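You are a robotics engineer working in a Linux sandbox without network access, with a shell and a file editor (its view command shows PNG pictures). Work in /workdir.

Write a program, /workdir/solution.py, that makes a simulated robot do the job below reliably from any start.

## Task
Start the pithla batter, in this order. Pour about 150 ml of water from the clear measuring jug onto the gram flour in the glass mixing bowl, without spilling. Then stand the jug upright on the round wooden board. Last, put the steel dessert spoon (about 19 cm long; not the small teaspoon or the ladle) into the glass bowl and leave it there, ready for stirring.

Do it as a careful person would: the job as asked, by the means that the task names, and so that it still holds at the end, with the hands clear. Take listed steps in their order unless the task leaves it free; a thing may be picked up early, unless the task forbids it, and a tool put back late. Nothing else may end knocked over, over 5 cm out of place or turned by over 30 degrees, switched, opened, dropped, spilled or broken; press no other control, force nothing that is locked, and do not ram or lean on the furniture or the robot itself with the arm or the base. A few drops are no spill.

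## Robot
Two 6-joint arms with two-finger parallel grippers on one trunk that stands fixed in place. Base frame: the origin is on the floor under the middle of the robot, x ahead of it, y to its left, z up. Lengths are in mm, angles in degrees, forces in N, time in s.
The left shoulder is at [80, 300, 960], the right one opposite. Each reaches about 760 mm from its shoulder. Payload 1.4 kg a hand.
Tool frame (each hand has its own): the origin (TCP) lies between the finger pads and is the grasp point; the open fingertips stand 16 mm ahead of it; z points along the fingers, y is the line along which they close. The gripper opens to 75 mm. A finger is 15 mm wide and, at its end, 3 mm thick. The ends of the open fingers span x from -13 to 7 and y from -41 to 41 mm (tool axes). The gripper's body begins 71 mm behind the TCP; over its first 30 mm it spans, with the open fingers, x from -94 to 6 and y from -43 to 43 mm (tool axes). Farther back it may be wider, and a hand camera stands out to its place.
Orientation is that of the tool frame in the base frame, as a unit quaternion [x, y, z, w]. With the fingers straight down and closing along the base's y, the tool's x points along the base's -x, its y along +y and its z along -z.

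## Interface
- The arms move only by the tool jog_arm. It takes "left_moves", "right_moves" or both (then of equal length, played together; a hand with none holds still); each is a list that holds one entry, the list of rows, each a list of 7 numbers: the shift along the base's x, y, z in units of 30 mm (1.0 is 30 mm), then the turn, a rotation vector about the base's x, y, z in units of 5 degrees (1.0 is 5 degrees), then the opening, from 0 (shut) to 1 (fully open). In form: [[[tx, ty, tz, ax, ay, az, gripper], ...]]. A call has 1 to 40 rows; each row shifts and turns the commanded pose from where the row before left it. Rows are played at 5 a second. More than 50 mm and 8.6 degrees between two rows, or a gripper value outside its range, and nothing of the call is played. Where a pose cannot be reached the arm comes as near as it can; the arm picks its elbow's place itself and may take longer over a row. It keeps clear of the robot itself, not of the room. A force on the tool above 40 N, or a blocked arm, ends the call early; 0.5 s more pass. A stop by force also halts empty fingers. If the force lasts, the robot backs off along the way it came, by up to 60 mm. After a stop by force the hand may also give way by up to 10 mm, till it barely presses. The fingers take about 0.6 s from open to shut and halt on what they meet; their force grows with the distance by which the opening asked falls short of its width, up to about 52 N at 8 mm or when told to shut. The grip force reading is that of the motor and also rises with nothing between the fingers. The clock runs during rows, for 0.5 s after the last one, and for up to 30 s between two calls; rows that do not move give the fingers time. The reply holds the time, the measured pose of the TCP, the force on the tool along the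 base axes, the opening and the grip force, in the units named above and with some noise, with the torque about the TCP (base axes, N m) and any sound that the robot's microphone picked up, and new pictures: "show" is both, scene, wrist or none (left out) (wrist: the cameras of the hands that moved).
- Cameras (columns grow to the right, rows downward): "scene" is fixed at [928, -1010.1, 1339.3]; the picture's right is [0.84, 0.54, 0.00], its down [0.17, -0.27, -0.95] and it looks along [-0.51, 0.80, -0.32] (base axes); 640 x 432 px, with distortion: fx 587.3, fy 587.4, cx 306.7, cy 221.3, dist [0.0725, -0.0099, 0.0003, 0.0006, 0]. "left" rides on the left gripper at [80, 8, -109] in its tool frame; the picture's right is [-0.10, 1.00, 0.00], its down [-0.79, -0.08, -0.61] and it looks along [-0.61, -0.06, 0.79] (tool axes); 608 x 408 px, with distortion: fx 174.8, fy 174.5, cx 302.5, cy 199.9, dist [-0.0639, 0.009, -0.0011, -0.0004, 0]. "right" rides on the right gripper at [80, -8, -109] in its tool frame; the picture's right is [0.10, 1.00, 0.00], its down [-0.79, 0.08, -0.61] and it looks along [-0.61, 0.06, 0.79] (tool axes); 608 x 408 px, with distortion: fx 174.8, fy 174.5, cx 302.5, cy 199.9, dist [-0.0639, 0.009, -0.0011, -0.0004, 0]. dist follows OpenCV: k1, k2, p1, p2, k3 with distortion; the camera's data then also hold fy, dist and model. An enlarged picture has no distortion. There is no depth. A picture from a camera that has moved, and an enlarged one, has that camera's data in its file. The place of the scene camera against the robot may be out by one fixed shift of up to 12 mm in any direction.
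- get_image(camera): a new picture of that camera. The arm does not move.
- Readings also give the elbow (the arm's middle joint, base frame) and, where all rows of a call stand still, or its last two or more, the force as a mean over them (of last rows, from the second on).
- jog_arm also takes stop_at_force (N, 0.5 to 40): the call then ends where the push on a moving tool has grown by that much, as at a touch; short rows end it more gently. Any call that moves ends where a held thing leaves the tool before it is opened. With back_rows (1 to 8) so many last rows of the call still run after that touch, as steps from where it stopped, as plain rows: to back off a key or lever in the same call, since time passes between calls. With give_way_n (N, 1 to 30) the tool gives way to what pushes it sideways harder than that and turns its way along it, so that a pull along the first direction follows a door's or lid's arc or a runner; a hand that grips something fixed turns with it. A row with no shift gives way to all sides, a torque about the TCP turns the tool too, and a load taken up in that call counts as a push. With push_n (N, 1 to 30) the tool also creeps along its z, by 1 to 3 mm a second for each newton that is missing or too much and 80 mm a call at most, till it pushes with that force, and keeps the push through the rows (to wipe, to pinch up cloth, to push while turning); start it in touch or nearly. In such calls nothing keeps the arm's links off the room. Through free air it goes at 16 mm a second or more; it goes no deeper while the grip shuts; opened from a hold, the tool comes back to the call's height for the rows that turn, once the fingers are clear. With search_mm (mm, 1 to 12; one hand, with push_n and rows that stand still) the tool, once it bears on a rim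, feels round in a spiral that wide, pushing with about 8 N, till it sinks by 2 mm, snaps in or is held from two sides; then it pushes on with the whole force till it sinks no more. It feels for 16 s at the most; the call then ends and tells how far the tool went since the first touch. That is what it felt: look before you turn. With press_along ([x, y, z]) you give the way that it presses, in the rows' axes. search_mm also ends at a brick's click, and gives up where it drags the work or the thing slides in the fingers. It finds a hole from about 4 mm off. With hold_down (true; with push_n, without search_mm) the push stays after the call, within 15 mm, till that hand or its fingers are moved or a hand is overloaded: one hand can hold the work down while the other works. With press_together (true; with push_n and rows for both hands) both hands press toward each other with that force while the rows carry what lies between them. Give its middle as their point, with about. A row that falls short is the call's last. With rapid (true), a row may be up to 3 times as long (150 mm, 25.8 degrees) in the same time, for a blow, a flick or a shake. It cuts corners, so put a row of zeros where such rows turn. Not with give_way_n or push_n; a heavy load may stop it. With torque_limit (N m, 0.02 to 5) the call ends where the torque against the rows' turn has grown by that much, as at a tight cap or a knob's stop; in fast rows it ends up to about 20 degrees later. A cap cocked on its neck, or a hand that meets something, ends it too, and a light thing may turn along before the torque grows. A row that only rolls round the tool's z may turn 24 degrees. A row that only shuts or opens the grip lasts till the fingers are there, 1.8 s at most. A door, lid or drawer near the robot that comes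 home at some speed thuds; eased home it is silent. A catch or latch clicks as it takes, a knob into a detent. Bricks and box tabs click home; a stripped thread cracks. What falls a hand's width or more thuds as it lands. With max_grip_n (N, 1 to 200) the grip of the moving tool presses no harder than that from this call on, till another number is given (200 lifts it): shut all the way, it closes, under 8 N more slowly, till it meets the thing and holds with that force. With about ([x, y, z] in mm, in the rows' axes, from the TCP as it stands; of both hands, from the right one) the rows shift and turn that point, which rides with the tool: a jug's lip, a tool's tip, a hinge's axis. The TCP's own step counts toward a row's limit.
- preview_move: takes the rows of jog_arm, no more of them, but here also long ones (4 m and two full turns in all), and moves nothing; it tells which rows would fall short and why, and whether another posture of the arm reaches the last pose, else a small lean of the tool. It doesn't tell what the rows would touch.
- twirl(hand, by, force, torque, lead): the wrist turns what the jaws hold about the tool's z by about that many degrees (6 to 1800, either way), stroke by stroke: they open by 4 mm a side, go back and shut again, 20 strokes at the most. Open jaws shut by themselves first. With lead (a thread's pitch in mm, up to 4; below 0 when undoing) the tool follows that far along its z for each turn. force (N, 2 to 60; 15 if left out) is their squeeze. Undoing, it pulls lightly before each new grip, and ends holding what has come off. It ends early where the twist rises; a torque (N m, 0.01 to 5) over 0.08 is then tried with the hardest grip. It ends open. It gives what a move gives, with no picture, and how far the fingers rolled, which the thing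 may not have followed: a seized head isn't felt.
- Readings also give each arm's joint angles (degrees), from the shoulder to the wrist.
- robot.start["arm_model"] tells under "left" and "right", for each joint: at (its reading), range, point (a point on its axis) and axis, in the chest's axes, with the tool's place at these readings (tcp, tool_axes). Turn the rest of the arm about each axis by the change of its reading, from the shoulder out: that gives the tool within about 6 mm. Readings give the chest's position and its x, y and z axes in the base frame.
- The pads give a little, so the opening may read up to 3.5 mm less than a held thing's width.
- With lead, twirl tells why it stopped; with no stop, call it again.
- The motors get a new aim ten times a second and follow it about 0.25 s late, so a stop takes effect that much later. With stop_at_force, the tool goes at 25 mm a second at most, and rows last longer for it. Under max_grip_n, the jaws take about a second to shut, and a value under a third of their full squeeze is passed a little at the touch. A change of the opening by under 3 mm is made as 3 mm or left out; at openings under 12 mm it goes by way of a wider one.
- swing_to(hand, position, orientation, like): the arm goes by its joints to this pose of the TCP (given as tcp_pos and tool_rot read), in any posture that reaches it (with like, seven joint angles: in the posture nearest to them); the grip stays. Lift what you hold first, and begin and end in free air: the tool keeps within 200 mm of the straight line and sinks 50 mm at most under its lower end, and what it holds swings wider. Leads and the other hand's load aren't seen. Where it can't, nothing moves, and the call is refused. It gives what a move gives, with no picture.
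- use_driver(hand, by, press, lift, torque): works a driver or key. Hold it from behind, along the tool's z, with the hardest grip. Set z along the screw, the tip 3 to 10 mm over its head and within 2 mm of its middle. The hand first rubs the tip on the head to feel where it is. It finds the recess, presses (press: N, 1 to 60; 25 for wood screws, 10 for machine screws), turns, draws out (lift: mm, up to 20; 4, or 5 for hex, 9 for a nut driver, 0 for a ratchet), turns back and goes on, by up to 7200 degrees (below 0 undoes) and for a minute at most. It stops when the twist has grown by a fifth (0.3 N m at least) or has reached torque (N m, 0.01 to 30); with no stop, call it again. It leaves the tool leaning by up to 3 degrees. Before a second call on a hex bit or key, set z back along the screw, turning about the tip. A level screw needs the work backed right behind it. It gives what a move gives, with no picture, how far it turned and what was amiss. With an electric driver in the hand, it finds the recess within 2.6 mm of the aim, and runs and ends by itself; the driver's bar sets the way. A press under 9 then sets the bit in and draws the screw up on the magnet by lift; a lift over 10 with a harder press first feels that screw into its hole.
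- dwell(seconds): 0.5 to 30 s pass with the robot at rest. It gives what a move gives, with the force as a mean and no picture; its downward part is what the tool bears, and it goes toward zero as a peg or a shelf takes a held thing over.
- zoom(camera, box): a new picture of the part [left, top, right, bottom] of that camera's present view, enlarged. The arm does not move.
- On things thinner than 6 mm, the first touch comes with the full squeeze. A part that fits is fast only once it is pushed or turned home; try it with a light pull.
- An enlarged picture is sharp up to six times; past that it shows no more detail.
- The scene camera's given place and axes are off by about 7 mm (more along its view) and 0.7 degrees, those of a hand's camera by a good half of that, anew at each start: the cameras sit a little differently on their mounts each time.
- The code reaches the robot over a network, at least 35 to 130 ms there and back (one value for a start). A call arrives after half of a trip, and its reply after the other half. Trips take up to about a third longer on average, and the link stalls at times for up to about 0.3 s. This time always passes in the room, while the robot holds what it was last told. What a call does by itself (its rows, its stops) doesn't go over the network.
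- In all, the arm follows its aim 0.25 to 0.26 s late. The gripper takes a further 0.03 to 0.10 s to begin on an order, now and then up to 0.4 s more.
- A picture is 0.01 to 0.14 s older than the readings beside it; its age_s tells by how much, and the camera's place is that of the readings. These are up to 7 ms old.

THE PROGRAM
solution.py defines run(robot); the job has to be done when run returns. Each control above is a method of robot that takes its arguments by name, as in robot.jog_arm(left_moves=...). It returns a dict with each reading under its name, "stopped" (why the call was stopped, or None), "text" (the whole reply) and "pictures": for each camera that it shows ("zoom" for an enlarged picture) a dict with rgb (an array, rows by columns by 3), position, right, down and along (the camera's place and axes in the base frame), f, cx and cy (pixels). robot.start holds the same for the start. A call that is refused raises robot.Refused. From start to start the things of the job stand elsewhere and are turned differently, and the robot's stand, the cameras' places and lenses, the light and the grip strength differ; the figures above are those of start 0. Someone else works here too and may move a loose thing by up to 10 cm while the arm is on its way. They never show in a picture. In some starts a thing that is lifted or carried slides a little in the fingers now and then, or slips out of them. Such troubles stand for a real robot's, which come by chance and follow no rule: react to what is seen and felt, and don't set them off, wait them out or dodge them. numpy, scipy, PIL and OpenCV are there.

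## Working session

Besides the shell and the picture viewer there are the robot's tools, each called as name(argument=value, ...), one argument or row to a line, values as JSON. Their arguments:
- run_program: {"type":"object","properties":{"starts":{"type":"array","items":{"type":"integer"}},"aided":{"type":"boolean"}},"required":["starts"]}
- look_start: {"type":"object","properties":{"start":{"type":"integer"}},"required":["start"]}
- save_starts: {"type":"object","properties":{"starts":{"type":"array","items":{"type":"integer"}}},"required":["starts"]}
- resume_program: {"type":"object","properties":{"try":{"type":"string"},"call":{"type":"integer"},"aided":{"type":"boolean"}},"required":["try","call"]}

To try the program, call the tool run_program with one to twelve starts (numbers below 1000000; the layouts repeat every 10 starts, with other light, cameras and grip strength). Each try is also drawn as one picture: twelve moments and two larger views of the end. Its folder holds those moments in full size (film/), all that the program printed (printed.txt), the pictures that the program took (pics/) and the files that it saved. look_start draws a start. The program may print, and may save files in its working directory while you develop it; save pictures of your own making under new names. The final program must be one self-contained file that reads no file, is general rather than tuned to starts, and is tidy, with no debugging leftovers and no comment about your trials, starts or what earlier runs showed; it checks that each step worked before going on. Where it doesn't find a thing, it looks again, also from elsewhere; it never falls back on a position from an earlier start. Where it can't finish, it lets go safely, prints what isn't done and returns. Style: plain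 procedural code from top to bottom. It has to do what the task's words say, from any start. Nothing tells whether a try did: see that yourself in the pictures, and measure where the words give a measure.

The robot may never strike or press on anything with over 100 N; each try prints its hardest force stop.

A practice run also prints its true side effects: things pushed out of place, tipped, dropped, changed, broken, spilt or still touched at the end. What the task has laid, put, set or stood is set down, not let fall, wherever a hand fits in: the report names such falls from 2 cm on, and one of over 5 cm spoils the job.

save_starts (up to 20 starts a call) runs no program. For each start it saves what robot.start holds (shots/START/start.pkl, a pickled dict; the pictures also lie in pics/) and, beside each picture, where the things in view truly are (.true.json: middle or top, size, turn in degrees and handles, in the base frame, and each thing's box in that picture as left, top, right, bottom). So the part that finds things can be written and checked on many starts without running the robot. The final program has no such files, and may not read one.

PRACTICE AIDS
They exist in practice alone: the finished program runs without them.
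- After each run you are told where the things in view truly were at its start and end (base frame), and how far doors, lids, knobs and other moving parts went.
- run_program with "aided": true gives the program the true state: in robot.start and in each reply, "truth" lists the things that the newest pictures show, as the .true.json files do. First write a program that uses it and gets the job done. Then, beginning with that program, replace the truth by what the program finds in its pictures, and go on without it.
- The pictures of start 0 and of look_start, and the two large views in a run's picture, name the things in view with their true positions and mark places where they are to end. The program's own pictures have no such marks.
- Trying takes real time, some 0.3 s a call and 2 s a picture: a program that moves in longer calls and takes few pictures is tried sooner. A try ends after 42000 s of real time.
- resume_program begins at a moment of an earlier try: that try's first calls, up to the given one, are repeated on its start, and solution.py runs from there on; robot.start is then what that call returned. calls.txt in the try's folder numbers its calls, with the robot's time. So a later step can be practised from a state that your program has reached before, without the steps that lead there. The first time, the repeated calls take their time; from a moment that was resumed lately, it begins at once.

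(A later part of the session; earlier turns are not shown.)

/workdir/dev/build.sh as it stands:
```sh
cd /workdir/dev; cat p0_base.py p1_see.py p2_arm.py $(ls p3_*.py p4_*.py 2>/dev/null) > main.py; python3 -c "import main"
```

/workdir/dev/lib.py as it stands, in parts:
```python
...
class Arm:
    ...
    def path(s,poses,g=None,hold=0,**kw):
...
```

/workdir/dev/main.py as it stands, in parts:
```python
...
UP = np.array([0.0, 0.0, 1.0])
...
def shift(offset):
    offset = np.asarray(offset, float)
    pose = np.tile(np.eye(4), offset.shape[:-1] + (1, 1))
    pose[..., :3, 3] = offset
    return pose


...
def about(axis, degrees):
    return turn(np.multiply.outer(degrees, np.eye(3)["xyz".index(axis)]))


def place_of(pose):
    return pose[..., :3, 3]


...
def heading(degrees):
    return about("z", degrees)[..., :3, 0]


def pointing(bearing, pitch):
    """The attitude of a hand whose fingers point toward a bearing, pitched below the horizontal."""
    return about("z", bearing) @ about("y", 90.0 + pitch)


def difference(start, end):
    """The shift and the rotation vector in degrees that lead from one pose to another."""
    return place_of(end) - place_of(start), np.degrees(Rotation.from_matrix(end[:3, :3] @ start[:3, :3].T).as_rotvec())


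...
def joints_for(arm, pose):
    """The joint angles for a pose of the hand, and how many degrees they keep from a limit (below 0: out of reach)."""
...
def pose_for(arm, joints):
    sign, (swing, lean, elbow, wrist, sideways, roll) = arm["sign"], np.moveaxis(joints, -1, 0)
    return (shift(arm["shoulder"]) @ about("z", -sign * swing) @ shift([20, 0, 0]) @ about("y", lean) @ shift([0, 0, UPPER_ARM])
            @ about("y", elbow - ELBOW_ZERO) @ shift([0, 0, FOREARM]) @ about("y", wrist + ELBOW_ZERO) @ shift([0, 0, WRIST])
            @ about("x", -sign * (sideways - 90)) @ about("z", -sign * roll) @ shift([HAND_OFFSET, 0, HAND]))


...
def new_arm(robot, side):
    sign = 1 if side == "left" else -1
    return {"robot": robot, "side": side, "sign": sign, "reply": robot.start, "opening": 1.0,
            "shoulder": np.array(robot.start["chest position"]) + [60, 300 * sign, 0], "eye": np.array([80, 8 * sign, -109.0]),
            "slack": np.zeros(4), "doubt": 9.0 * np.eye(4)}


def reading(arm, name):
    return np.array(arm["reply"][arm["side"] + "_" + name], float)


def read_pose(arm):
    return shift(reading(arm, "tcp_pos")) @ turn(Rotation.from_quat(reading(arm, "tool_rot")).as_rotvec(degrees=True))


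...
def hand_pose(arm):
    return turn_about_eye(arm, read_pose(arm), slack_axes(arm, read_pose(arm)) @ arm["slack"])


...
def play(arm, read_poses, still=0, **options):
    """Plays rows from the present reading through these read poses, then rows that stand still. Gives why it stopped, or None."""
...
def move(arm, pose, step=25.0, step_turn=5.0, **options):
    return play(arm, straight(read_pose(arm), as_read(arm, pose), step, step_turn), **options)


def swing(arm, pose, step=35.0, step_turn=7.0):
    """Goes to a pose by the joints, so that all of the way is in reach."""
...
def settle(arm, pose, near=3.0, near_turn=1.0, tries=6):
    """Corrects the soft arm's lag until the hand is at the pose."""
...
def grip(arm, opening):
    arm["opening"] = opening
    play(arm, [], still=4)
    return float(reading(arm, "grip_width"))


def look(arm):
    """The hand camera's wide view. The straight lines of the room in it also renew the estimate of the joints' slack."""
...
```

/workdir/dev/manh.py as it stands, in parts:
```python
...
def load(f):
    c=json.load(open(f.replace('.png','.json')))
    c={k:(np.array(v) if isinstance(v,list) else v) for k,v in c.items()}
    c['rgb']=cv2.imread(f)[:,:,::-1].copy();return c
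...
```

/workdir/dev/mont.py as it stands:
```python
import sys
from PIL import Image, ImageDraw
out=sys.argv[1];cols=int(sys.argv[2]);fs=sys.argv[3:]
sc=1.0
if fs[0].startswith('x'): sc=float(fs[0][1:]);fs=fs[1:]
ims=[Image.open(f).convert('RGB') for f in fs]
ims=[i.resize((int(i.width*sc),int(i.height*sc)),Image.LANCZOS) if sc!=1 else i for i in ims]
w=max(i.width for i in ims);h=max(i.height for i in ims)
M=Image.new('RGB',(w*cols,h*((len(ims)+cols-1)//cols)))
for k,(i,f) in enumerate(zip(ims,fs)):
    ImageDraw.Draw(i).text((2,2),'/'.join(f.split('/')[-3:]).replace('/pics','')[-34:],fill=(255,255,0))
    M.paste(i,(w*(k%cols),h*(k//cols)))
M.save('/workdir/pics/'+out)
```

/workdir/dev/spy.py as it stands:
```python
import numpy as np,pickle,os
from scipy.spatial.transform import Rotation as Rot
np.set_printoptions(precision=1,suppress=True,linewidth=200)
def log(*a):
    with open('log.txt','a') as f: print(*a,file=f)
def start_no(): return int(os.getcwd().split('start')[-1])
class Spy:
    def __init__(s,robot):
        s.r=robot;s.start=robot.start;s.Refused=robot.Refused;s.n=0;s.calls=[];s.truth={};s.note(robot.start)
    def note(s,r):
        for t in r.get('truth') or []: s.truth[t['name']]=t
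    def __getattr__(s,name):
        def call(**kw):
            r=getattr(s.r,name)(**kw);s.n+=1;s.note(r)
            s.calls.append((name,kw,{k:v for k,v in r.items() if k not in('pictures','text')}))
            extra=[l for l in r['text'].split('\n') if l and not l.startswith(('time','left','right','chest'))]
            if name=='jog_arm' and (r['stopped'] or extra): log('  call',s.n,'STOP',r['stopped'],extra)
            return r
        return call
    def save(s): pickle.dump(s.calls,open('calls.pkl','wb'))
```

run_program(
  starts=[28,21,128],
  aided=true,
)

```text
start 28: the program crashed; ended at 36 s after 31 calls; force stops 0; side effects: water jug is still touched; picture: runs/009_start28/film.png
truly, at the start (base frame, mm): measuring jug middle [524.0, -254.0, 922.0], turned -8.0 degrees; glass mixing bowl middle [493.0, -66.0, 890.0], turned 4.0 degrees; round rolling board middle [550.0, -539.0, 861.0], turned -22.0 degrees; spoon middle [490.0, 102.0, 859.0], turned 24.0 degrees; kitchen scale tare button middle [682.0, 477.0, 869.0], slid to -0.0 (shut 0.0, open 2.0); teaspoon middle [728.0, 91.0, 857.0], turned 88.0 degrees; big burner knob middle [656.0, -490.0, 906.0], turned to 0.0 degrees (shut 0.0, open 170.0); top brown cabinet drawer middle [671.0, 550.0, 728.0], slid to 0.0 (shut 0.0, open 575.0); pot cupboard drawer middle [670.0, -190.0, 726.0], slid to 0.0 (shut 0.0, open 575.0); ladle middle [700.0, -124.0, 894.0], turned -86.0 degrees; kitchen scale middle [765.0, 536.0, 859.0], turned -87.0 degrees
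truly, at the end (base frame, mm): measuring jug middle [630.0, -160.0, 1000.0], turned -30.0 degrees; glass mixing bowl middle [493.0, -66.0, 890.0], turned 4.0 degrees; round rolling board middle [550.0, -539.0, 861.0], turned -22.0 degrees; spoon middle [490.0, 102.0, 859.0], turned 24.0 degrees; ladle middle [700.0, -124.0, 894.0], turned -86.0 degrees; chopped coriander bowl middle [805.0, -114.0, 868.0], turned -90.0 degrees; chopped green chilli bowl middle [795.0, -19.0, 868.0], turned -90.0 degrees; big burner knob middle [656.0, -490.0, 906.0], turned to 0.0 degrees (shut 0.0, open 170.0); pot cupboard drawer middle [670.0, -190.0, 726.0], slid to 0.0 (shut 0.0, open 575.0); steel kadai pan middle [845.0, -490.0, 1036.0], turned -65.0 degrees; big burner pan support middle [845.0, -490.0, 964.0], turned -90.0 degrees; chopped onion bowl middle [800.0, 76.0, 868.0], turned -90.0 degrees; teaspoon middle [728.0, 91.0, 857.0], turned 88.0 degrees
truly, parts that move: kitchen scale tare button slides from 0 (shut) to 2 (open) mm: -0 at the start, -0 to -0 on the way, -0 at the end; big burner knob turns from 0 (shut) to 170 (open) degrees: 0 at the start, 0 to 0 on the way, 0 at the end; top brown cabinet drawer slides from 0 (shut) to 575 (open) mm: 0 at the start, 0 to 0 on the way, 0 at the end; pot cupboard drawer slides from 0 (shut) to 575 (open) mm: 0 at the start, 0 to 0 on the way, 0 at the end
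Traceback (most recent call last):
  File "solution.py", line 9, in run
    try: job(robot)
         ~~~^^^^^^^
  File "solution.py", line 41, in job
    play(a,[as_read(a,P(t)) for t in np.arange(3,45.1,3)]);held('45');settle(a,P(45),4,1.5)
    ~~~~^^^^^^^^^^^^^^^^^^^^^^^^^^^^^^^^^^^^^^^^^^^^^^^^^^
  File "/workdir/dev/main.py", line 348, in play
    arm["reply"] = arm["robot"].jog_arm(**{arm["side"] + "_moves": [rows[first:first + 40]]}, **options)
                   ~~~~~~~~~~~~~~~~~~~~^^^^^^^^^^^^^^^^^^^^^^^^^^^^^^^^^^^^^^^^^^^^^^^^^^^^^^^^^^^^^^^^^
  File "/workdir/dev/spy.py", line 14, in call
    r=getattr(s.r,name)(**kw);s.n+=1;s.note(r)
Refused: row 1 steps farther than a row can; nothing moved

start 21: the program ran to its end; ended at 165 s after 121 calls; force stops 0; side effects: none; picture: runs/009_start21/film.png
truly, at the start (base frame, mm): measuring jug middle [582.0, -15.0, 922.0], turned -77.0 degrees; glass mixing bowl middle [570.0, 201.0, 890.0], turned -8.0 degrees; round rolling board middle [602.0, -325.0, 861.0], turned -130.0 degrees; spoon middle [586.0, 401.0, 859.0], turned -46.0 degrees; teaspoon middle [775.0, 315.0, 857.0], turned 88.0 degrees; big burner knob middle [756.0, -440.0, 906.0], turned to 0.0 degrees (shut 0.0, open 170.0); pot cupboard drawer middle [770.0, -140.0, 726.0], slid to 0.0 (shut 0.0, open 575.0); spice box lid middle [792.0, 510.0, 857.0], turned -90.0 degrees; ladle middle [747.0, 100.0, 894.0], turned -86.0 degrees
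truly, at the end (base frame, mm): measuring jug middle [582.0, -18.0, 922.0], turned -86.0 degrees; glass mixing bowl middle [570.0, 201.0, 890.0], turned -8.0 degrees; round rolling board middle [602.0, -325.0, 861.0], turned -130.0 degrees; spoon middle [586.0, 401.0, 859.0], turned -46.0 degrees; ladle middle [747.0, 100.0, 894.0], turned -86.0 degrees; chopped coriander bowl middle [852.0, 110.0, 868.0], turned -90.0 degrees; pot cupboard drawer middle [770.0, -140.0, 726.0], slid to 0.0 (shut 0.0, open 575.0); chopped green chilli bowl middle [842.0, 205.0, 868.0], turned -90.0 degrees
truly, parts that move: big burner knob turns from 0 (shut) to 170 (open) degrees: 0 at the start, 0 to 0 on the way, 0 at the end; pot cupboard drawer slides from 0 (shut) to 575 (open) mm: 0 at the start, 0 to 0 on the way, 0 at the end

start 128: the program crashed; ended at 39 s after 31 calls; force stops 0; side effects: water jug is still touched; picture: runs/009_start128/film.png
truly, at the start (base frame, mm): measuring jug middle [524.0, -254.0, 922.0], turned -8.0 degrees; glass mixing bowl middle [493.0, -66.0, 890.0], turned 4.0 degrees; round rolling board middle [550.0, -539.0, 861.0], turned -22.0 degrees; spoon middle [490.0, 102.0, 859.0], turned 24.0 degrees; kitchen scale tare button middle [682.0, 477.0, 869.0], slid to -0.0 (shut 0.0, open 2.0); spice box lid middle [745.0, 286.0, 857.0], turned -90.0 degrees; teaspoon middle [728.0, 91.0, 857.0], turned 88.0 degrees; big burner knob middle [656.0, -490.0, 906.0], turned to 0.0 degrees (shut 0.0, open 170.0); top brown cabinet drawer middle [671.0, 550.0, 728.0], slid to 0.0 (shut 0.0, open 575.0); pot cupboard drawer middle [670.0, -190.0, 726.0], slid to 0.0 (shut 0.0, open 575.0); ladle middle [700.0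, -124.0, 894.0], turned -86.0 degrees; kitchen scale middle [765.0, 536.0, 859.0], turned -87.0 degrees
truly, at the end (base frame, mm): measuring jug middle [625.0, -156.0, 980.0], turned -31.0 degrees; glass mixing bowl middle [493.0, -65.0, 890.0], turned 4.0 degrees; round rolling board middle [550.0, -539.0, 861.0], turned -22.0 degrees; spoon middle [490.0, 102.0, 859.0], turned 24.0 degrees; ladle middle [700.0, -124.0, 894.0], turned -86.0 degrees; chopped coriander bowl middle [805.0, -114.0, 868.0], turned -90.0 degrees; chopped green chilli bowl middle [795.0, -19.0, 868.0], turned -90.0 degrees; pot cupboard drawer middle [670.0, -190.0, 726.0], slid to 0.0 (shut 0.0, open 575.0); big burner knob middle [656.0, -490.0, 906.0], turned to 0.0 degrees (shut 0.0, open 170.0); steel kadai pan middle [845.0, -490.0, 1036.0], turned -65.0 degrees; chopped onion bowl middle [800.0, 76.0, 868.0], turned -90.0 degrees; big burner pan support middle [845.0, -490.0, 964.0], turned -90.0 degrees; teaspoon middle [728.0, 91.0, 857.0], turned 88.0 degrees
truly, parts that move: kitchen scale tare button slides from 0 (shut) to 2 (open) mm: -0 at the start, -0 to -0 on the way, -0 at the end; big burner knob turns from 0 (shut) to 170 (open) degrees: 0 at the start, 0 to 0 on the way, 0 at the end; top brown cabinet drawer slides from 0 (shut) to 575 (open) mm: 0 at the start, 0 to 0 on the way, 0 at the end; pot cupboard drawer slides from 0 (shut) to 575 (open) mm: 0 at the start, 0 to 0 on the way, 0 at the end
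Traceback (most recent call last):
  File "solution.py", line 9, in run
    try: job(robot)
         ~~~^^^^^^^
  File "solution.py", line 41, in job
    play(a,[as_read(a,P(t)) for t in np.arange(3,45.1,3)]);held('45');settle(a,P(45),4,1.5)
    ~~~~^^^^^^^^^^^^^^^^^^^^^^^^^^^^^^^^^^^^^^^^^^^^^^^^^^
  File "/workdir/dev/main.py", line 348, in play
    arm["reply"] = arm["robot"].jog_arm(**{arm["side"] + "_moves": [rows[first:first + 40]]}, **options)
                   ~~~~~~~~~~~~~~~~~~~~^^^^^^^^^^^^^^^^^^^^^^^^^^^^^^^^^^^^^^^^^^^^^^^^^^^^^^^^^^^^^^^^^
  File "/workdir/dev/spy.py", line 14, in call
    r=getattr(s.r,name)(**kw);s.n+=1;s.note(r)
Refused: row 1 steps farther than a row can; nothing moved
```

```bash
cd /workdir/runs; cat 009_start21/log.txt; echo; cat 009_start28/log.txt; echo; cat 009_start128/log.txt; ls 009_start21/pics | grep png | tr '\n' ' '
```

```text
fit (array([10.1,  1.8,  5.3]), array([ 0.1, -0.3,  8.3])) 0.6522104003000464
at (array([0.1, 0.7, 1.5]), array([0.3, 0.1, 0.1]))
w 6.2
18 lift t 25.5 sc 0.58 tilt 1.2 2 dc [10.4  2.2  5.1] G [ 35.9 -37.1 130.3] [-0.5  2.6 -4.9] slack [ 1.4 -0.1 -0.6  0.4] level 45.75 0.66 ml 331
29 station t 35.9 sc 0.61 tilt 2.9 4 dc [12.3  3.   4.8] G [ 35.7 -37.9 130.8] [-0.1  2.8 -4.7] slack [ 1.4 -0.2 -0.8  0.8] level 46.00 0.64 ml 333
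32 45 t 38.1 sc 0.62 tilt 3.2 4 dc [12.3  3.1  4.2] G [ 35.6 -38.3 130.7] [-0.   2.8 -4.8] slack [ 1.3  0.1 -0.8  0.8] level 46.00 0.65 ml 333
37 top52 t 48.5 sc 0.50 tilt 52.8 53 dc [10.4  5.9  6.1] G [ 35.6 -38.6 131.6] [-0.9  2.2 -4.5] slack [-0.2  0.5 -1.5 -0.5] level 42.75 0.38 ml 306
41 top52 t 51.2 sc 0.52 tilt 52.8 52 dc [10.3  5.7  6.3] G [ 35.6 -38.7 131.7] [-0.8  2.3 -4.5] slack [-0.2  0.4 -1.4 -0.5] level 43.25 0.36 ml 310
44 top52 t 53.8 sc 0.51 tilt 52.7 52 dc [10.   5.3  6.3] G [ 35.5 -38.7 131.7] [-0.8  2.2 -4.6] slack [-0.3  0.4 -1.3 -0.5] level 43.50 0.36 ml 312
  err (array([ 4.2, -1.5,  3.2]), array([-0.7,  0.1,  0.3]))
49 upright t 62.0 sc 0.54 tilt 9.1 9 dc [11.3  0.1  4.4] G [ 35.5 -38.9 131.2] [-0.2  2.7 -4.7] slack [-0.1  0.3 -1.8 -0.5] level 46.50 0.62 ml 337
52 45 t 64.2 sc 0.53 tilt 7.9 8 dc [11.5  0.1  3.3] G [ 35.  -39.1 131.5] [-0.1  2.6 -5.1] slack [-0.1  0.4 -1.9 -0.5] level 45.75 0.63 ml 331
58 top57 t 76.4 sc 0.47 tilt 56.6 56 dc [13.3 10.6  0.7] G [ 34.8 -39.6 131.3] [-0.2  2.1 -4.5] slack [-0.2  1.7 -3.  -1.8] level 38.25 0.33 ml 269
62 top57 t 79.2 sc 0.48 tilt 56.4 56 dc [10.8  6.9  5.7] G [ 35.1 -39.4 131.4] [-0.3  2.  -4. ] slack [-0.9  0.6 -2.2 -0.8] level 39.75 0.34 ml 281
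65 top57 t 81.9 sc 0.47 tilt 56.4 56 dc [9.6 5.  7.3] G [ 35.  -39.6 131.5] [-0.3  2.  -4. ] slack [-1.3  0.1 -1.9 -0.4] level 40.75 0.29 ml 289
  err (array([-1.4, -2.4, 11. ]), array([ 1.1, -2. , -0.1]))
70 upright t 90.3 sc 0.49 tilt 8.3 8 dc [10.5 -0.6  3.2] G [ 34.8 -39.2 131.1] [ 0.2  2.8 -4.8] slack [-0.4  0.3 -2.1 -0.8] level 46.75 0.62 ml 339
73 45 t 92.3 sc 0.52 tilt 7.7 8 dc [11.7 -0.2  4.3] G [ 34.4 -39.4 131.2] [ 0.2  2.7 -4.9] slack [-0.4  0.2 -2.2 -0.7] level 46.00 0.58 ml 333
79 top62 t 106.6 sc 0.53 tilt 62.5 62 dc [8.6 5.6 6.9] G [ 35.9 -38.6 132.5] [-0.8  2.3 -3.4] slack [-1.1 -0.  -1.4 -0.4] level 40.00 0.26 ml 283
83 top62 t 109.3 sc 0.51 tilt 62.2 62 dc [8.7 5.  6.6] G [ 35.7 -39.2 132.1] [-0.5  2.  -3.3] slack [-1.1  0.  -1.4 -0.4] level 33.00 0.29 ml 226
86 top62 t 111.8 sc 0.49 tilt 62.2 62 dc [9.  5.5 6.6] G [ 35.8 -39.4 131.8] [-0.4  2.1 -3. ] slack [-1.   0.1 -1.5 -0.3] level 32.25 0.27 ml 220
  err (array([ 2.2, -5.2, 22.5]), array([ 0.8, -4.9,  0.3]))
91 upright t 120.4 sc 0.50 tilt 8.1 8 dc [12.4 -1.   4.6] G [ 33.8 -40.8 131. ] [-0.1  2.7 -4.5] slack [-0.3 -0.  -1.9 -0.6] level 37.00 0.62 ml 258
94 45 t 122.4 sc 0.49 tilt 7.2 7 dc [12.6 -1.4  3.7] G [ 33.4 -41.3 131.2] [ 0.2  2.4 -4.4] slack [-0.2  0.3 -1.8 -0.7] level 36.50 0.62 ml 254
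100 top67 t 138.6 sc 0.49 tilt 68.0 68 dc [10.1  6.9  5.4] G [ 35.8 -40.1 131.8] [-0.2  2.  -2.6] slack [-0.8  0.  -1.3 -0.6] level 41.00 0.03 ml 291
104 top67 t 141.3 sc 0.49 tilt 67.8 68 dc [8.2 3.7 5.7] G [ 35.9 -39.9 131.8] [-0.3  1.9 -2.5] slack [-1.4 -0.3 -0.6 -0.4] level 57.00 0.04 ml 425
107 top67 t 143.9 sc 0.50 tilt 68.1 69 dc [9.6 5.9 5.1] G [ 35.6 -40.4 132. ] [-0.4  1.7 -2.6] slack [-0.9 -0.  -1.2 -0.7] level 55.00 0.04 ml 408
  err (array([-1.4, -6.8, 21.2]), array([-0.1, -5.1,  0.3]))
112 upright t 152.9 sc 0.45 tilt 7.3 7 dc [12.  -0.1  3.5] G [ 33.6 -41.5 130.5] [ 0.   2.4 -4. ] slack [-0.4  0.2 -2.  -0.8] level 22.25 0.58 ml 141
118 down t 161.3 sc 0.55 tilt 0.9 1 dc [14.   3.6  4.4] G [ 35.7 -40.8 130.2] [-0.1  2.7 -3.1] slack [-0.5  0.3 -1.7 -0.8] level 23.25 0.66 ml 149

fit (array([ 2. , -6.3,  1.4]), array([-0.2, -0.3, -0. ])) 0.6579940066249735
at (array([ 0.1, -0.1,  1.7]), array([ 0. , -0.1, -0.1]))
w 5.5
19 lift t 23.6 sc 0.67 tilt 2.4 3 dc [ 1.4 -7.3  1.8] G [ 45.9 -35.  129.9] [-0.6  1.1 -6.6] slack [-0.3  0.2  1.5  2.2] level 54.75 0.70 ml 406
30 station t 35.9 sc 0.57 tilt 2.0 2 dc [-3.6 -6.1  2.2] G [ 39.9 -40.  129.7] [ -1.    1.3 -15.4] slack [-0.3  0.4  1.3  2.5] level 54.50 0.63 ml 404

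fit (array([  3.9, -10.2,  -0.7]), array([-0.1, -0.1,  7.3])) 0.5677854597993512
at (array([-1.2, -0.5, -0.9]), array([-0. ,  0.4, -0.4]))
w 5.3
19 lift t 24.3 sc 0.66 tilt 2.9 3 dc [  4.  -11.9   1.1] G [ 46.  -25.5 131.6] [-0.1  0.7 -2.3] slack [ 0.  -0.2  1.4  2.7] level 58.25 0.68 ml 435
30 station t 38.1 sc 0.56 tilt 4.1 5 dc [ -2.7 -13.3   1.7] G [ 45.2 -25.  131.9] [-0.2  0.9 -2.4] slack [-0.  -0.2  1.4  3.3] level 58.00 0.62 ml 433
000_left.png 000_right.png 000_scene.png 003_right.png 007_left.png 010_left.png 013_left.png 014_zoom.png 020_left.png 021_zoom.png 033_left.png 034_zoom.png 037_left.png 038_zoom.png 043_left.png 045_zoom.png 046_scene.png 048_left.png 049_zoom.png 051_left.png 052_zoom.png 058_left.png 059_zoom.png 061_left.png 062_zoom.png 069_left.png 070_zoom.png 071_scene.png 073_left.png 074_zoom.png 076_left.png 077_zoom.png 083_left.png 084_zoom.png 086_left.png 087_zoom.png 094_left.png 095_zoom.png 096_scene.png 098_left.png 099_zoom.png 101_left.png 102_zoom.png 108_left.png 109_zoom.png 111_left.png 112_zoom.png 119_left.png 120_zoom.png 121_scene.png 123_left.png 124_zoom.png 126_left.png 127_zoom.png 132_left.png 133_zoom.png 139_left.png 140_zoom.png 143_scene.png 
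```

```bash
cd /workdir/runs; sed -n 18,42p 009_start21/calls.txt | cut -c1-200; python3 - <<'E'
import pickle,numpy as np
np.set_printoptions(precision=2,suppress=True,linewidth=200)
for s in (21,28):
  C=pickle.load(open(f'009_start{s}/calls.pkl','rb'));h='left' if s==21 else 'right'
  for i,(n,kw,r) in enumerate(C[17:34],18):
    if n=='jog_arm':
        R=np.array(kw[h+'_moves'][0]);print(i,r['time'],len(R),R[:,:3].sum(0)*30,R[:,3:6].sum(0)*5,r[h+'_tcp_pos'],r[h+'_joint angles'],r['stopped'])
E
```

```text
18 25.9 s zoom
19 26.8 s jog_arm
20 28.8 s jog_arm
21 29.5 s jog_arm
22 30.4 s jog_arm
23 31.2 s jog_arm
24 31.9 s jog_arm
25 32.7 s jog_arm
26 33.5 s jog_arm
27 35.1 s jog_arm
28 35.9 s jog_arm
29 36.2 s zoom
30 37.1 s jog_arm
31 38.1 s jog_arm
32 38.5 s zoom
33 42.9 s jog_arm
34 44.3 s jog_arm
35 47.7 s jog_arm
36 48.5 s jog_arm
37 48.9 s zoom
38 49.0 s get_image
39 50.4 s jog_arm
40 51.2 s jog_arm
41 51.5 s zoom
42 53.0 s jog_arm
19 26.8 12 [ -3.08   2.66 112.16] [ 0.77 -1.39 -5.74] [566.7, -53.3, 988.7] [38.5, 62.6, 0.0, 16.2, 57.2, 107.2, 14.4] None
20 28.8 7 [-14.46  41.91  87.68] [  0.29  -1.63 -17.  ] [545.2, -15.9, 1050.1] [33.2, 53.6, 0.0, 17.1, 65.4, 90.4, -0.6] None
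21 29.5 5 [23.64 -6.27 41.1 ] [-0.36 -4.6   0.12] [545.1, -15.9, 1049.7] [33.2, 53.6, 0.0, 17.2, 65.4, 90.4, -0.6] None
22 30.4 5 [23.74 -6.27 41.5 ] [-0.41 -4.58 -0.02] [543.7, -15.5, 1053.8] [33.2, 53.1, 0.0, 17.3, 65.5, 90.2, -1.0] None
23 31.2 5 [25.14 -6.67 37.4 ] [-0.41 -4.28  0.46] [544.8, -14.8, 1060.3] [33.1, 52.9, 0.0, 16.7, 65.4, 90.2, -1.1] None
24 31.9 4 [24.04 -7.37 30.9 ] [ 0.09 -3.51  0.47] [544.6, -13.8, 1062.4] [33.1, 52.8, 0.0, 16.4, 65.6, 90.2, -1.1] None
25 32.7 4 [24.24 -8.37 28.8 ] [ 0.26 -3.3   0.53] [545.0, -14.1, 1064.9] [33.1, 52.7, 0.0, 16.2, 65.5, 90.2, -1.1] None
26 33.5 4 [23.84 -8.07 26.3 ] [ 0.46 -2.99  0.57] [545.3, -13.6, 1065.3] [33.1, 52.8, 0.0, 15.8, 65.7, 90.2, -1.4] None
27 35.1 5 [0. 0. 0.] [0. 0. 0.] [545.2, -13.9, 1065.2] [33.1, 52.9, 0.0, 15.7, 65.8, 90.2, -1.4] None
28 35.9 1 [0. 0. 0.] [0. 0. 0.] [545.2, -13.8, 1065.1] [33.1, 52.9, 0.0, 15.7, 65.8, 90.2, -1.4] None
30 37.1 15 [ 6.65 87.95 34.3 ] [-44.16  -9.3    0.95] [545.3, -13.5, 1064.9] [33.0, 52.7, 0.0, 16.1, 65.6, 90.2, -1.4] None
31 38.1 1 [0. 0. 0.] [0. 0. 0.] [545.3, -13.4, 1065.0] [33.0, 52.7, 0.0, 16.1, 65.6, 90.2, -1.4] None
33 42.9 19 [ 6.12 87.78 34.71] [-44.19  -9.24   2.01] [562.2, 74.9, 1075.1] [15.0, 16.6, 0.0, 97.6, -9.6, 65.2, 26.4] None
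34 44.3 4 [-10.78  -0.52  24.61] [-1.27 -5.52 -5.5 ] [552.8, 73.8, 1101.1] [13.6, 14.9, 0.0, 98.5, -14.1, 58.2, 26.2] None
18 23.6 1 [0. 0. 0.] [0. 0. 0.] [543.4, -300.7, 1006.6] [-9.6, 27.1, 0.0, 72.1, 50.7, 51.0, -45.6] None
20 26.6 10 [ 5.15  6.05 92.53] [ 1.46 -1.93 -6.04] [550.5, -297.2, 1097.0] [-8.6, 29.7, 0.0, 48.6, 65.0, 54.1, -37.2] None
21 29.0 9 [ 91.42  90.4  -25.16] [  0.49   0.3  -21.67] [633.6, -205.7, 1056.0] [7.2, 51.9, 0.0, 20.1, 62.9, 80.2, -8.8] None
22 29.8 6 [36.08  2.09 36.01] [ 2.22 -2.89 -0.71] [634.0, -205.7, 1055.9] [7.2, 52.0, 0.0, 20.1, 62.8, 80.2, -8.8] None
23 30.5 6 [35.68  2.09 36.11] [ 2.2  -2.75 -0.72] [636.2, -205.4, 1062.0] [7.2, 52.8, 0.0, 17.6, 63.4, 80.2, -8.8] None
24 31.3 5 [33.48  1.79 30.01] [ 2.06 -1.67 -0.78] [636.3, -205.6, 1062.3] [7.2, 52.9, 0.0, 17.2, 63.5, 80.2, -8.8] None
25 32.1 5 [33.38  1.99 29.71] [ 2.06 -1.67 -0.78] [636.3, -205.6, 1062.2] [7.2, 52.9, 0.0, 17.2, 63.5, 80.2, -8.8] None
26 32.8 5 [33.38  1.99 29.81] [ 2.05 -1.62 -0.8 ] [636.3, -205.5, 1062.0] [7.2, 52.9, 0.0, 17.3, 63.5, 80.2, -8.6] None
27 33.6 5 [33.38  1.89 30.01] [ 1.97 -1.69 -0.58] [636.3, -205.5, 1062.0] [7.2, 52.9, 0.0, 17.3, 63.5, 80.2, -8.6] None
28 35.2 5 [0. 0. 0.] [0. 0. 0.] [636.3, -205.5, 1062.0] [7.2, 52.9, 0.0, 17.3, 63.5, 80.2, -8.6] None
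29 35.9 1 [0. 0. 0.] [0. 0. 0.] [636.3, -205.5, 1061.9] [7.2, 52.9, 0.0, 17.3, 63.5, 80.2, -8.6] None
```

```bash
cd /workdir; P=runs/009_start21/pics; python3 dev/mont.py m.png 3 x0.85 $P/094_left.png $P/095_zoom.png $P/096_scene.png $P/119_left.png $P/120_zoom.png $P/121_scene.png $P/139_left.png $P/140_zoom.png $P/143_scene.png
```

```text
(no output)
```

View /workdir/pics/m.png

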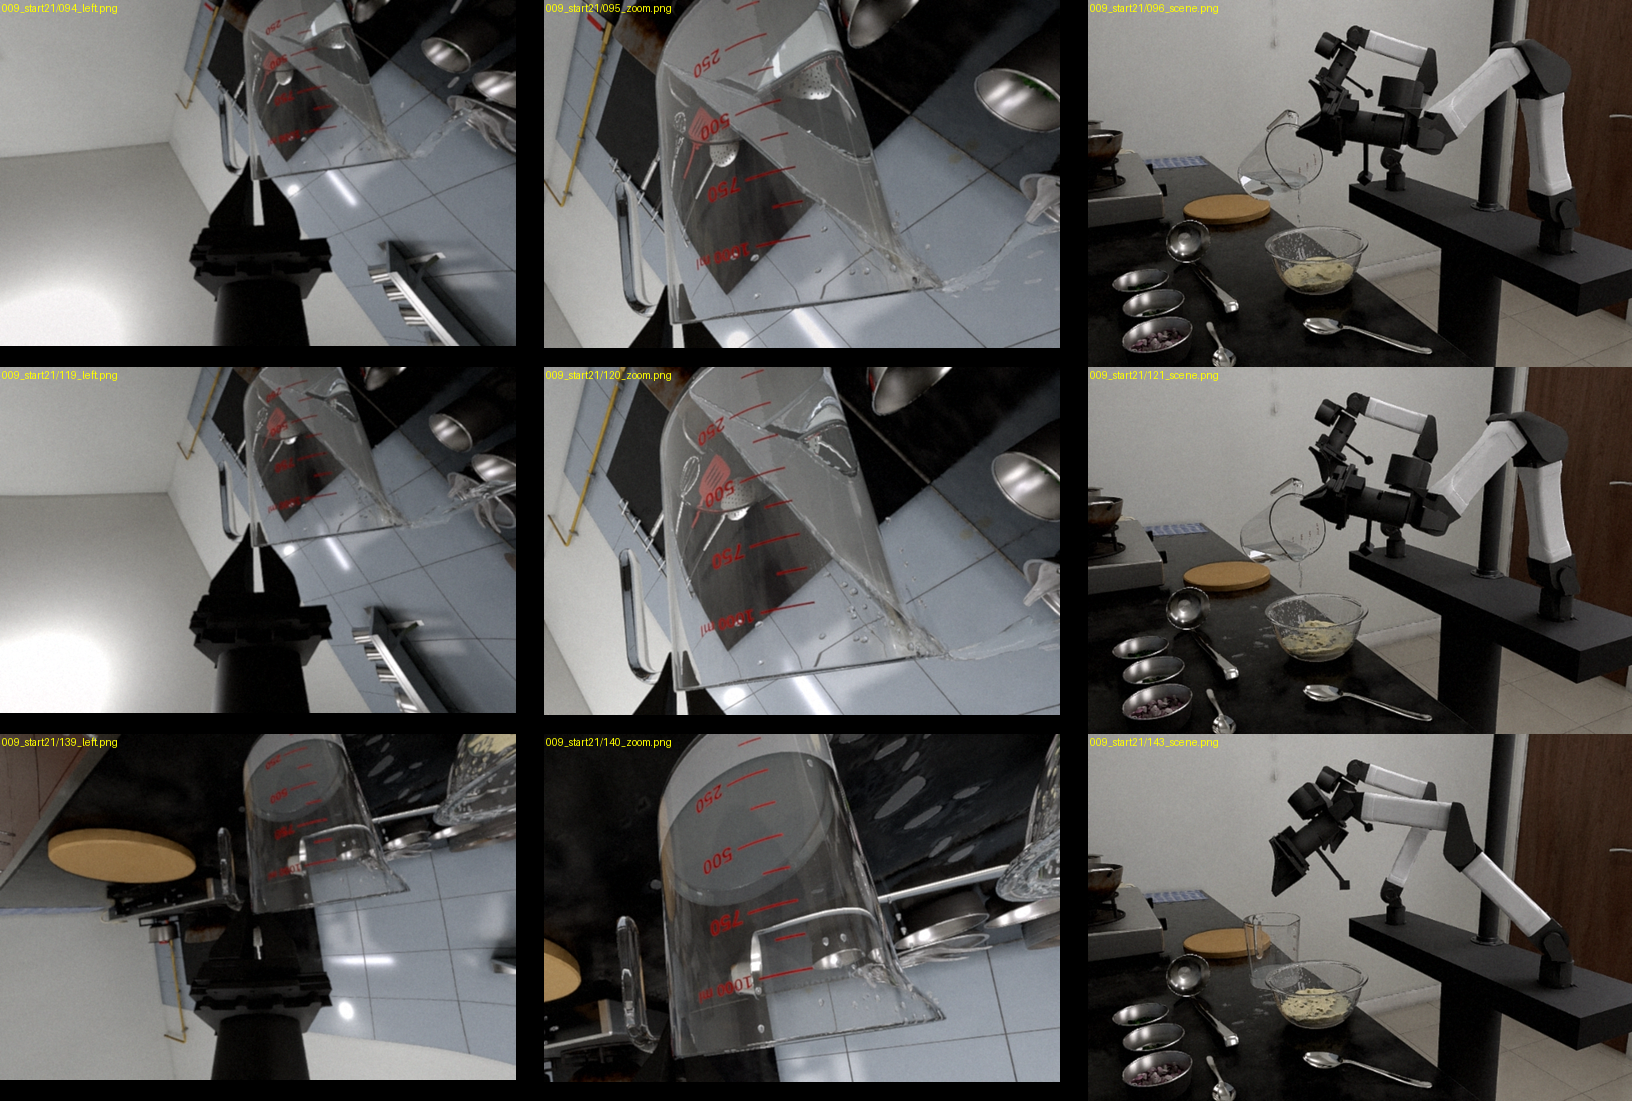

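```bash
cd /workdir; python3 - <<'E'
import cv2,numpy as np
P='runs/009_start21/pics/'
ims=[cv2.resize(cv2.imread(P+n+'_scene.png')[170:400,130:420],None,fx=2.4,fy=2.4,interpolation=cv2.INTER_CUBIC) for n in ('071','096','121','143')]
ims=[(255*(i/255.)**0.7).astype(np.uint8) for i in ims]
cv2.imwrite('pics/m.png',np.vstack([np.hstack(ims[:2]),np.hstack(ims[2:])]))
E
ls runs/009_start21 runs/009_start21/film; cat runs/009_start21/printed.txt | head
```

```text
runs/009_start21:
calls.pkl
calls.txt
film
film.png
log.txt
pics
printed.txt
solution.py

runs/009_start21/film:
00_0s.png
01_21s.png
02_31s.png
03_49s.png
04_54s.png
05_76s.png
06_82s.png
07_106s.png
08_114s.png
09_136s.png
10_151s.png
11_165s.png
```

View /workdir/pics/m.png

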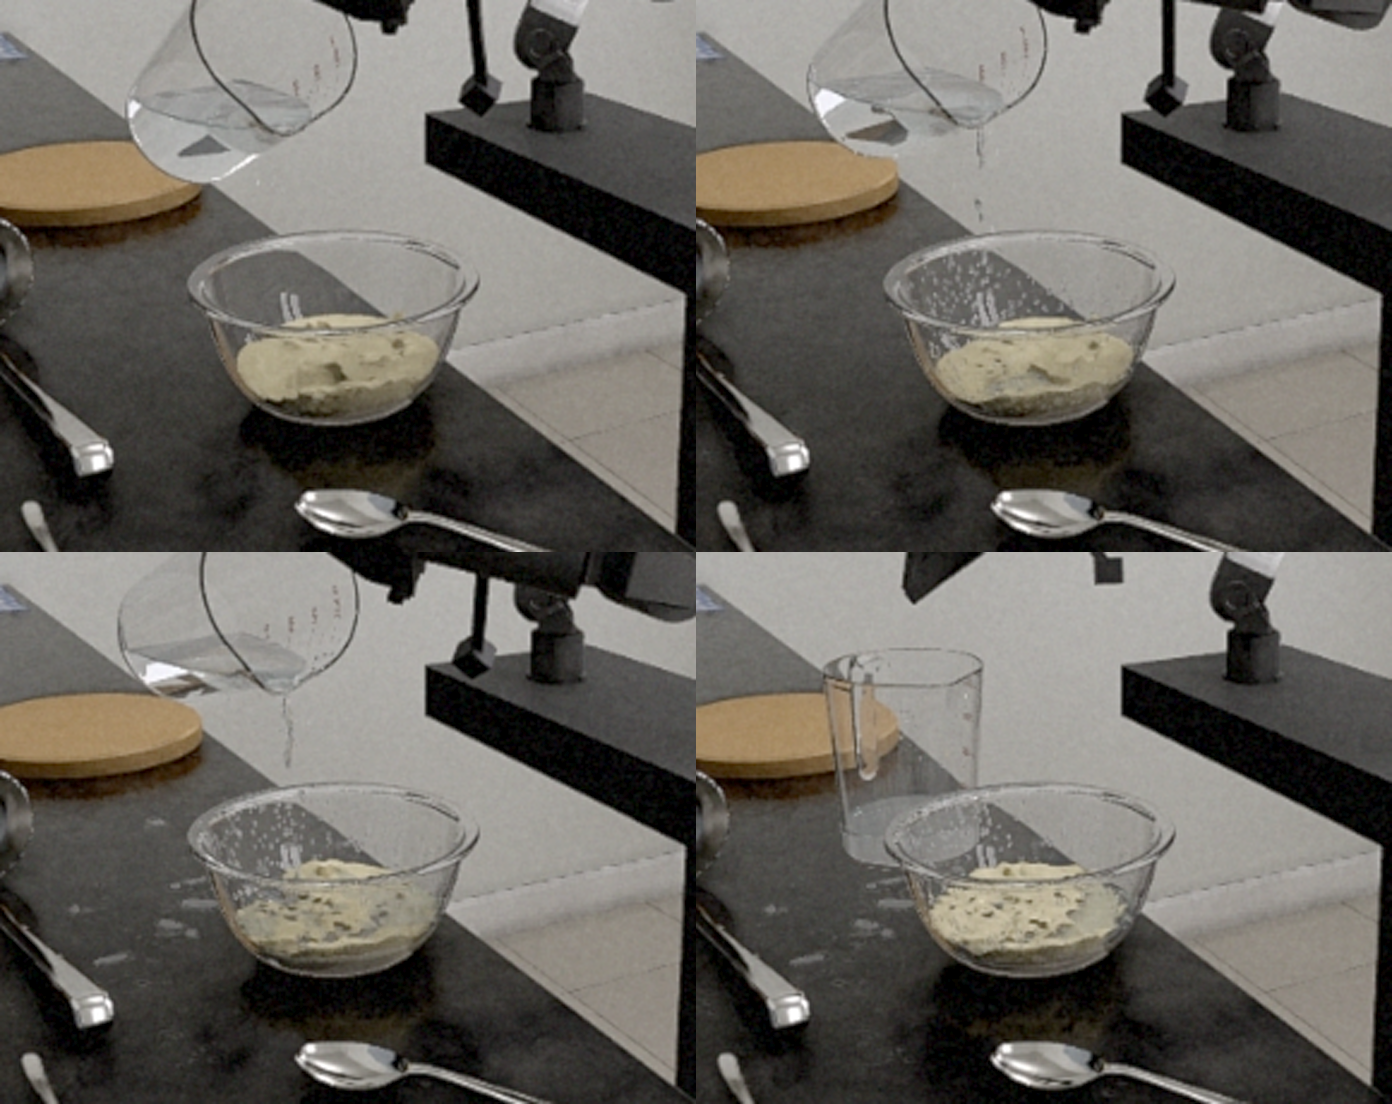

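```bash
cd /workdir; ls runs/009_start28/pics | grep png | tr '\n' ' '; P=runs/009_start28/pics; python3 dev/mont.py m.png 2 $(ls $P/*zoom.png | tail -2) $(ls runs/009_start128/pics/*zoom.png | tail -2)
```

```text
000_left.png 000_right.png 000_scene.png 003_right.png 007_left.png 010_right.png 013_right.png 014_zoom.png 022_right.png 023_zoom.png 035_right.png 036_zoom.png 
```

View /workdir/pics/m.png

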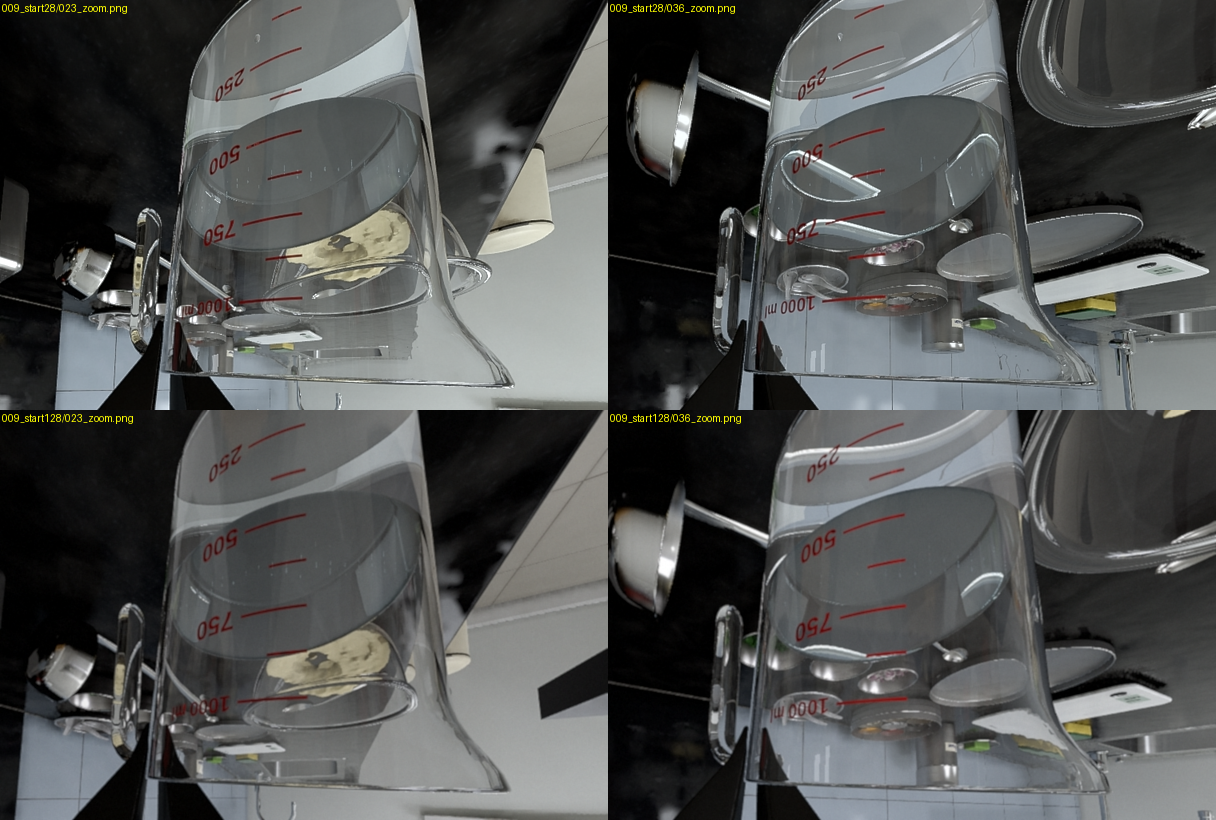

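```bash
cd /workdir
python3 - <<'E'
s=open('dev/spy.py').read()
s=s.replace("""if k not in('pictures','text')}""","""if k not in('pictures',)}""")
s=s.replace("""if l and not l.startswith(('time','left','right','chest'))]""","""if l and not l.startswith(('time','left_','right_','chest'))]""")
open('dev/spy.py','w').write(s)
E
cat > solution.py <<'E'
import sys; sys.path.insert(0,'/workdir/dev')
from main import *
from spy import *
def grasp(th,way=1,pitch=40): return shift(57*heading(th)+131*UP)@pointing(th+93*way,pitch)@about('z',2.5*way)
def run(robot):
    robot=Spy(robot)
    try: job(robot)
    finally: robot.save()
def rows(a,cmd,poses,still=0):
    way=[cmd]+list(poses)
    R=[(o/30).tolist()+(r/5).tolist()+[a['opening']] for o,r in (difference(x,y) for x,y in zip(way,way[1:]))]
    a['reply']=a['robot'].jog_arm(**{a['side']+'_moves':[R]})
def job(robot):
    R,L=new_arm(robot,'right'),new_arm(robot,'left');out={}
    def wiggle(a,tag):
        cmd=read_pose(a)@np.eye(4);q0=joints_for(a,cmd)[0];D=[]
        for d in np.r_[np.arange(0.5,6.1,.5),np.arange(5.5,-6.1,-.5),np.arange(-5.5,.1,.5)]:
            new=pose_for(a,q0+d*np.array([1,-1,1,1,1,1]));rows(a,cmd,[new]);cmd=new
            D.append(np.r_[d,np.delete(reading(a,'joint angles'),2)-q0,reading(a,'ft_force')])
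        out[tag]=np.array(D)
    for a in (R,L):
        p=hand_pose(a);move(a,shift([290,p[1,3],1000])@pointing(0,90));swing(a,shift([420,300*a['sign'],1150])@pointing(10*a['sign'],40));look(a);wiggle(a,a['side'])
    swing(L,shift([250,400,1100])@pointing(10,60))
    a=R
    t=robot.truth['measuring jug'];jug=shift(np.array(t['centre'])-13.5*heading(t['yaw'])-72*UP)@about('z',t['yaw'])
    G=grasp(-38);back=shift(-55*place_of(pointing(55,60)@shift(UP)))
    a['opening']=0.45
    swing(a,shift(40*UP)@jug@back@G);look(a);move(a,jug@back@G);settle(a,jug@back@G);look(a)
    move(a,jug@G,10);settle(a,jug@G,2);log('w',grip(a,0.0))
    move(a,shift([-20,-30,150])@jug@G,10);wiggle(a,'load')
    pickle.dump(out,open('fr.pkl','wb'))
    move(a,shift(20*UP)@jug@G,10);settle(a,shift(20*UP)@jug@G)
    D=[]
    for k in range(25):
        play(a,[shift(-2*UP)@read_pose(a)]);log(k,place_of(hand_pose(a))-place_of(jug@G),difference(jug@G,hand_pose(a))[1],reading(a,'ft_force'),robot.get_image(camera='scene')['truth'] and robot.truth['measuring jug']['centre'] if k%3==0 else '')
    grip(a,0.45);move(a,jug@back@G,10)
E
```

```text
(no output)
```

run_program(
  starts=[38,48],
  aided=true,
)

```text
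start 38: the program ran to its end; ended at 168 s after 200 calls; force stops 0; side effects: none; picture: runs/010_start38/film.png
truly, at the start (base frame, mm): measuring jug middle [524.0, -254.0, 922.0], turned -8.0 degrees; glass mixing bowl middle [493.0, -66.0, 890.0], turned 4.0 degrees; round rolling board middle [550.0, -539.0, 861.0], turned -22.0 degrees; spoon middle [490.0, 102.0, 859.0], turned 24.0 degrees; kitchen scale tare button middle [682.0, 477.0, 869.0], slid to -0.0 (shut 0.0, open 2.0); spice box lid middle [745.0, 286.0, 857.0], turned -90.0 degrees; teaspoon middle [728.0, 91.0, 857.0], turned 88.0 degrees; big burner knob middle [656.0, -490.0, 906.0], turned to 0.0 degrees (shut 0.0, open 170.0); top brown cabinet drawer middle [671.0, 550.0, 728.0], slid to 0.0 (shut 0.0, open 575.0); pot cupboard drawer middle [670.0, -190.0, 726.0], slid to 0.0 (shut 0.0, open 575.0); ladle middle [700.0, -124.0, 894.0], turned -86.0 degrees; kitchen scale middle [765.0, 536.0, 859.0], turned -87.0 degrees
truly, at the end (base frame, mm): measuring jug middle [522.0, -253.0, 922.0], turned -6.0 degrees; glass mixing bowl middle [493.0, -66.0, 890.0], turned 4.0 degrees; round rolling board middle [550.0, -539.0, 861.0], turned -22.0 degrees; spoon middle [490.0, 102.0, 859.0], turned 24.0 degrees; ladle middle [700.0, -124.0, 894.0], turned -86.0 degrees; big burner knob middle [656.0, -490.0, 906.0], turned to 0.0 degrees (shut 0.0, open 170.0); steel kadai pan middle [845.0, -490.0, 1036.0], turned -65.0 degrees; chopped coriander bowl middle [805.0, -114.0, 868.0], turned -90.0 degrees; big burner pan support middle [845.0, -490.0, 964.0], turned -90.0 degrees; chopped green chilli bowl middle [795.0, -19.0, 868.0], turned -90.0 degrees
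truly, parts that move: kitchen scale tare button slides from 0 (shut) to 2 (open) mm: -0 at the start, -0 to -0 on the way, -0 at the end; big burner knob turns from 0 (shut) to 170 (open) degrees: 0 at the start, 0 to 0 on the way, 0 at the end; top brown cabinet drawer slides from 0 (shut) to 575 (open) mm: 0 at the start, 0 to 0 on the way, 0 at the end; pot cupboard drawer slides from 0 (shut) to 575 (open) mm: 0 at the start, 0 to 0 on the way, 0 at the end

start 48: the program ran to its end; ended at 172 s after 204 calls; force stops 0; side effects: none; picture: runs/010_start48/film.png
truly, at the start (base frame, mm): measuring jug middle [524.0, -254.0, 922.0], turned -8.0 degrees; glass mixing bowl middle [493.0, -66.0, 890.0], turned 4.0 degrees; round rolling board middle [550.0, -539.0, 861.0], turned -22.0 degrees; spoon middle [490.0, 102.0, 859.0], turned 24.0 degrees; kitchen scale tare button middle [682.0, 477.0, 869.0], slid to -0.0 (shut 0.0, open 2.0); spice box lid middle [745.0, 286.0, 857.0], turned -90.0 degrees; teaspoon middle [728.0, 91.0, 857.0], turned 88.0 degrees; big burner knob middle [656.0, -490.0, 906.0], turned to 0.0 degrees (shut 0.0, open 170.0); top brown cabinet drawer middle [671.0, 550.0, 728.0], slid to 0.0 (shut 0.0, open 575.0); pot cupboard drawer middle [670.0, -190.0, 726.0], slid to 0.0 (shut 0.0, open 575.0); ladle middle [700.0, -124.0, 894.0], turned -86.0 degrees; kitchen scale middle [765.0, 536.0, 859.0], turned -87.0 degrees
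truly, at the end (base frame, mm): measuring jug middle [523.0, -254.0, 922.0], turned -7.0 degrees; glass mixing bowl middle [493.0, -66.0, 890.0], turned 4.0 degrees; round rolling board middle [550.0, -539.0, 861.0], turned -22.0 degrees; spoon middle [490.0, 102.0, 859.0], turned 24.0 degrees; ladle middle [700.0, -124.0, 894.0], turned -86.0 degrees; big burner knob middle [656.0, -490.0, 906.0], turned to 0.0 degrees (shut 0.0, open 170.0); pot cupboard drawer middle [670.0, -190.0, 726.0], slid to 0.0 (shut 0.0, open 575.0); steel kadai pan middle [845.0, -490.0, 1036.0], turned -65.0 degrees; chopped coriander bowl middle [805.0, -114.0, 868.0], turned -90.0 degrees; big burner pan support middle [845.0, -490.0, 964.0], turned -90.0 degrees; chopped green chilli bowl middle [795.0, -19.0, 868.0], turned -90.0 degrees
truly, parts that move: kitchen scale tare button slides from 0 (shut) to 2 (open) mm: -0 at the start, -0 to -0 on the way, -0 at the end; big burner knob turns from 0 (shut) to 170 (open) degrees: 0 at the start, 0 to 0 on the way, 0 at the end; top brown cabinet drawer slides from 0 (shut) to 575 (open) mm: 0 at the start, 0 to 0 on the way, 0 at the end; pot cupboard drawer slides from 0 (shut) to 575 (open) mm: 0 at the start, 0 to 0 on the way, 0 at the end
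```

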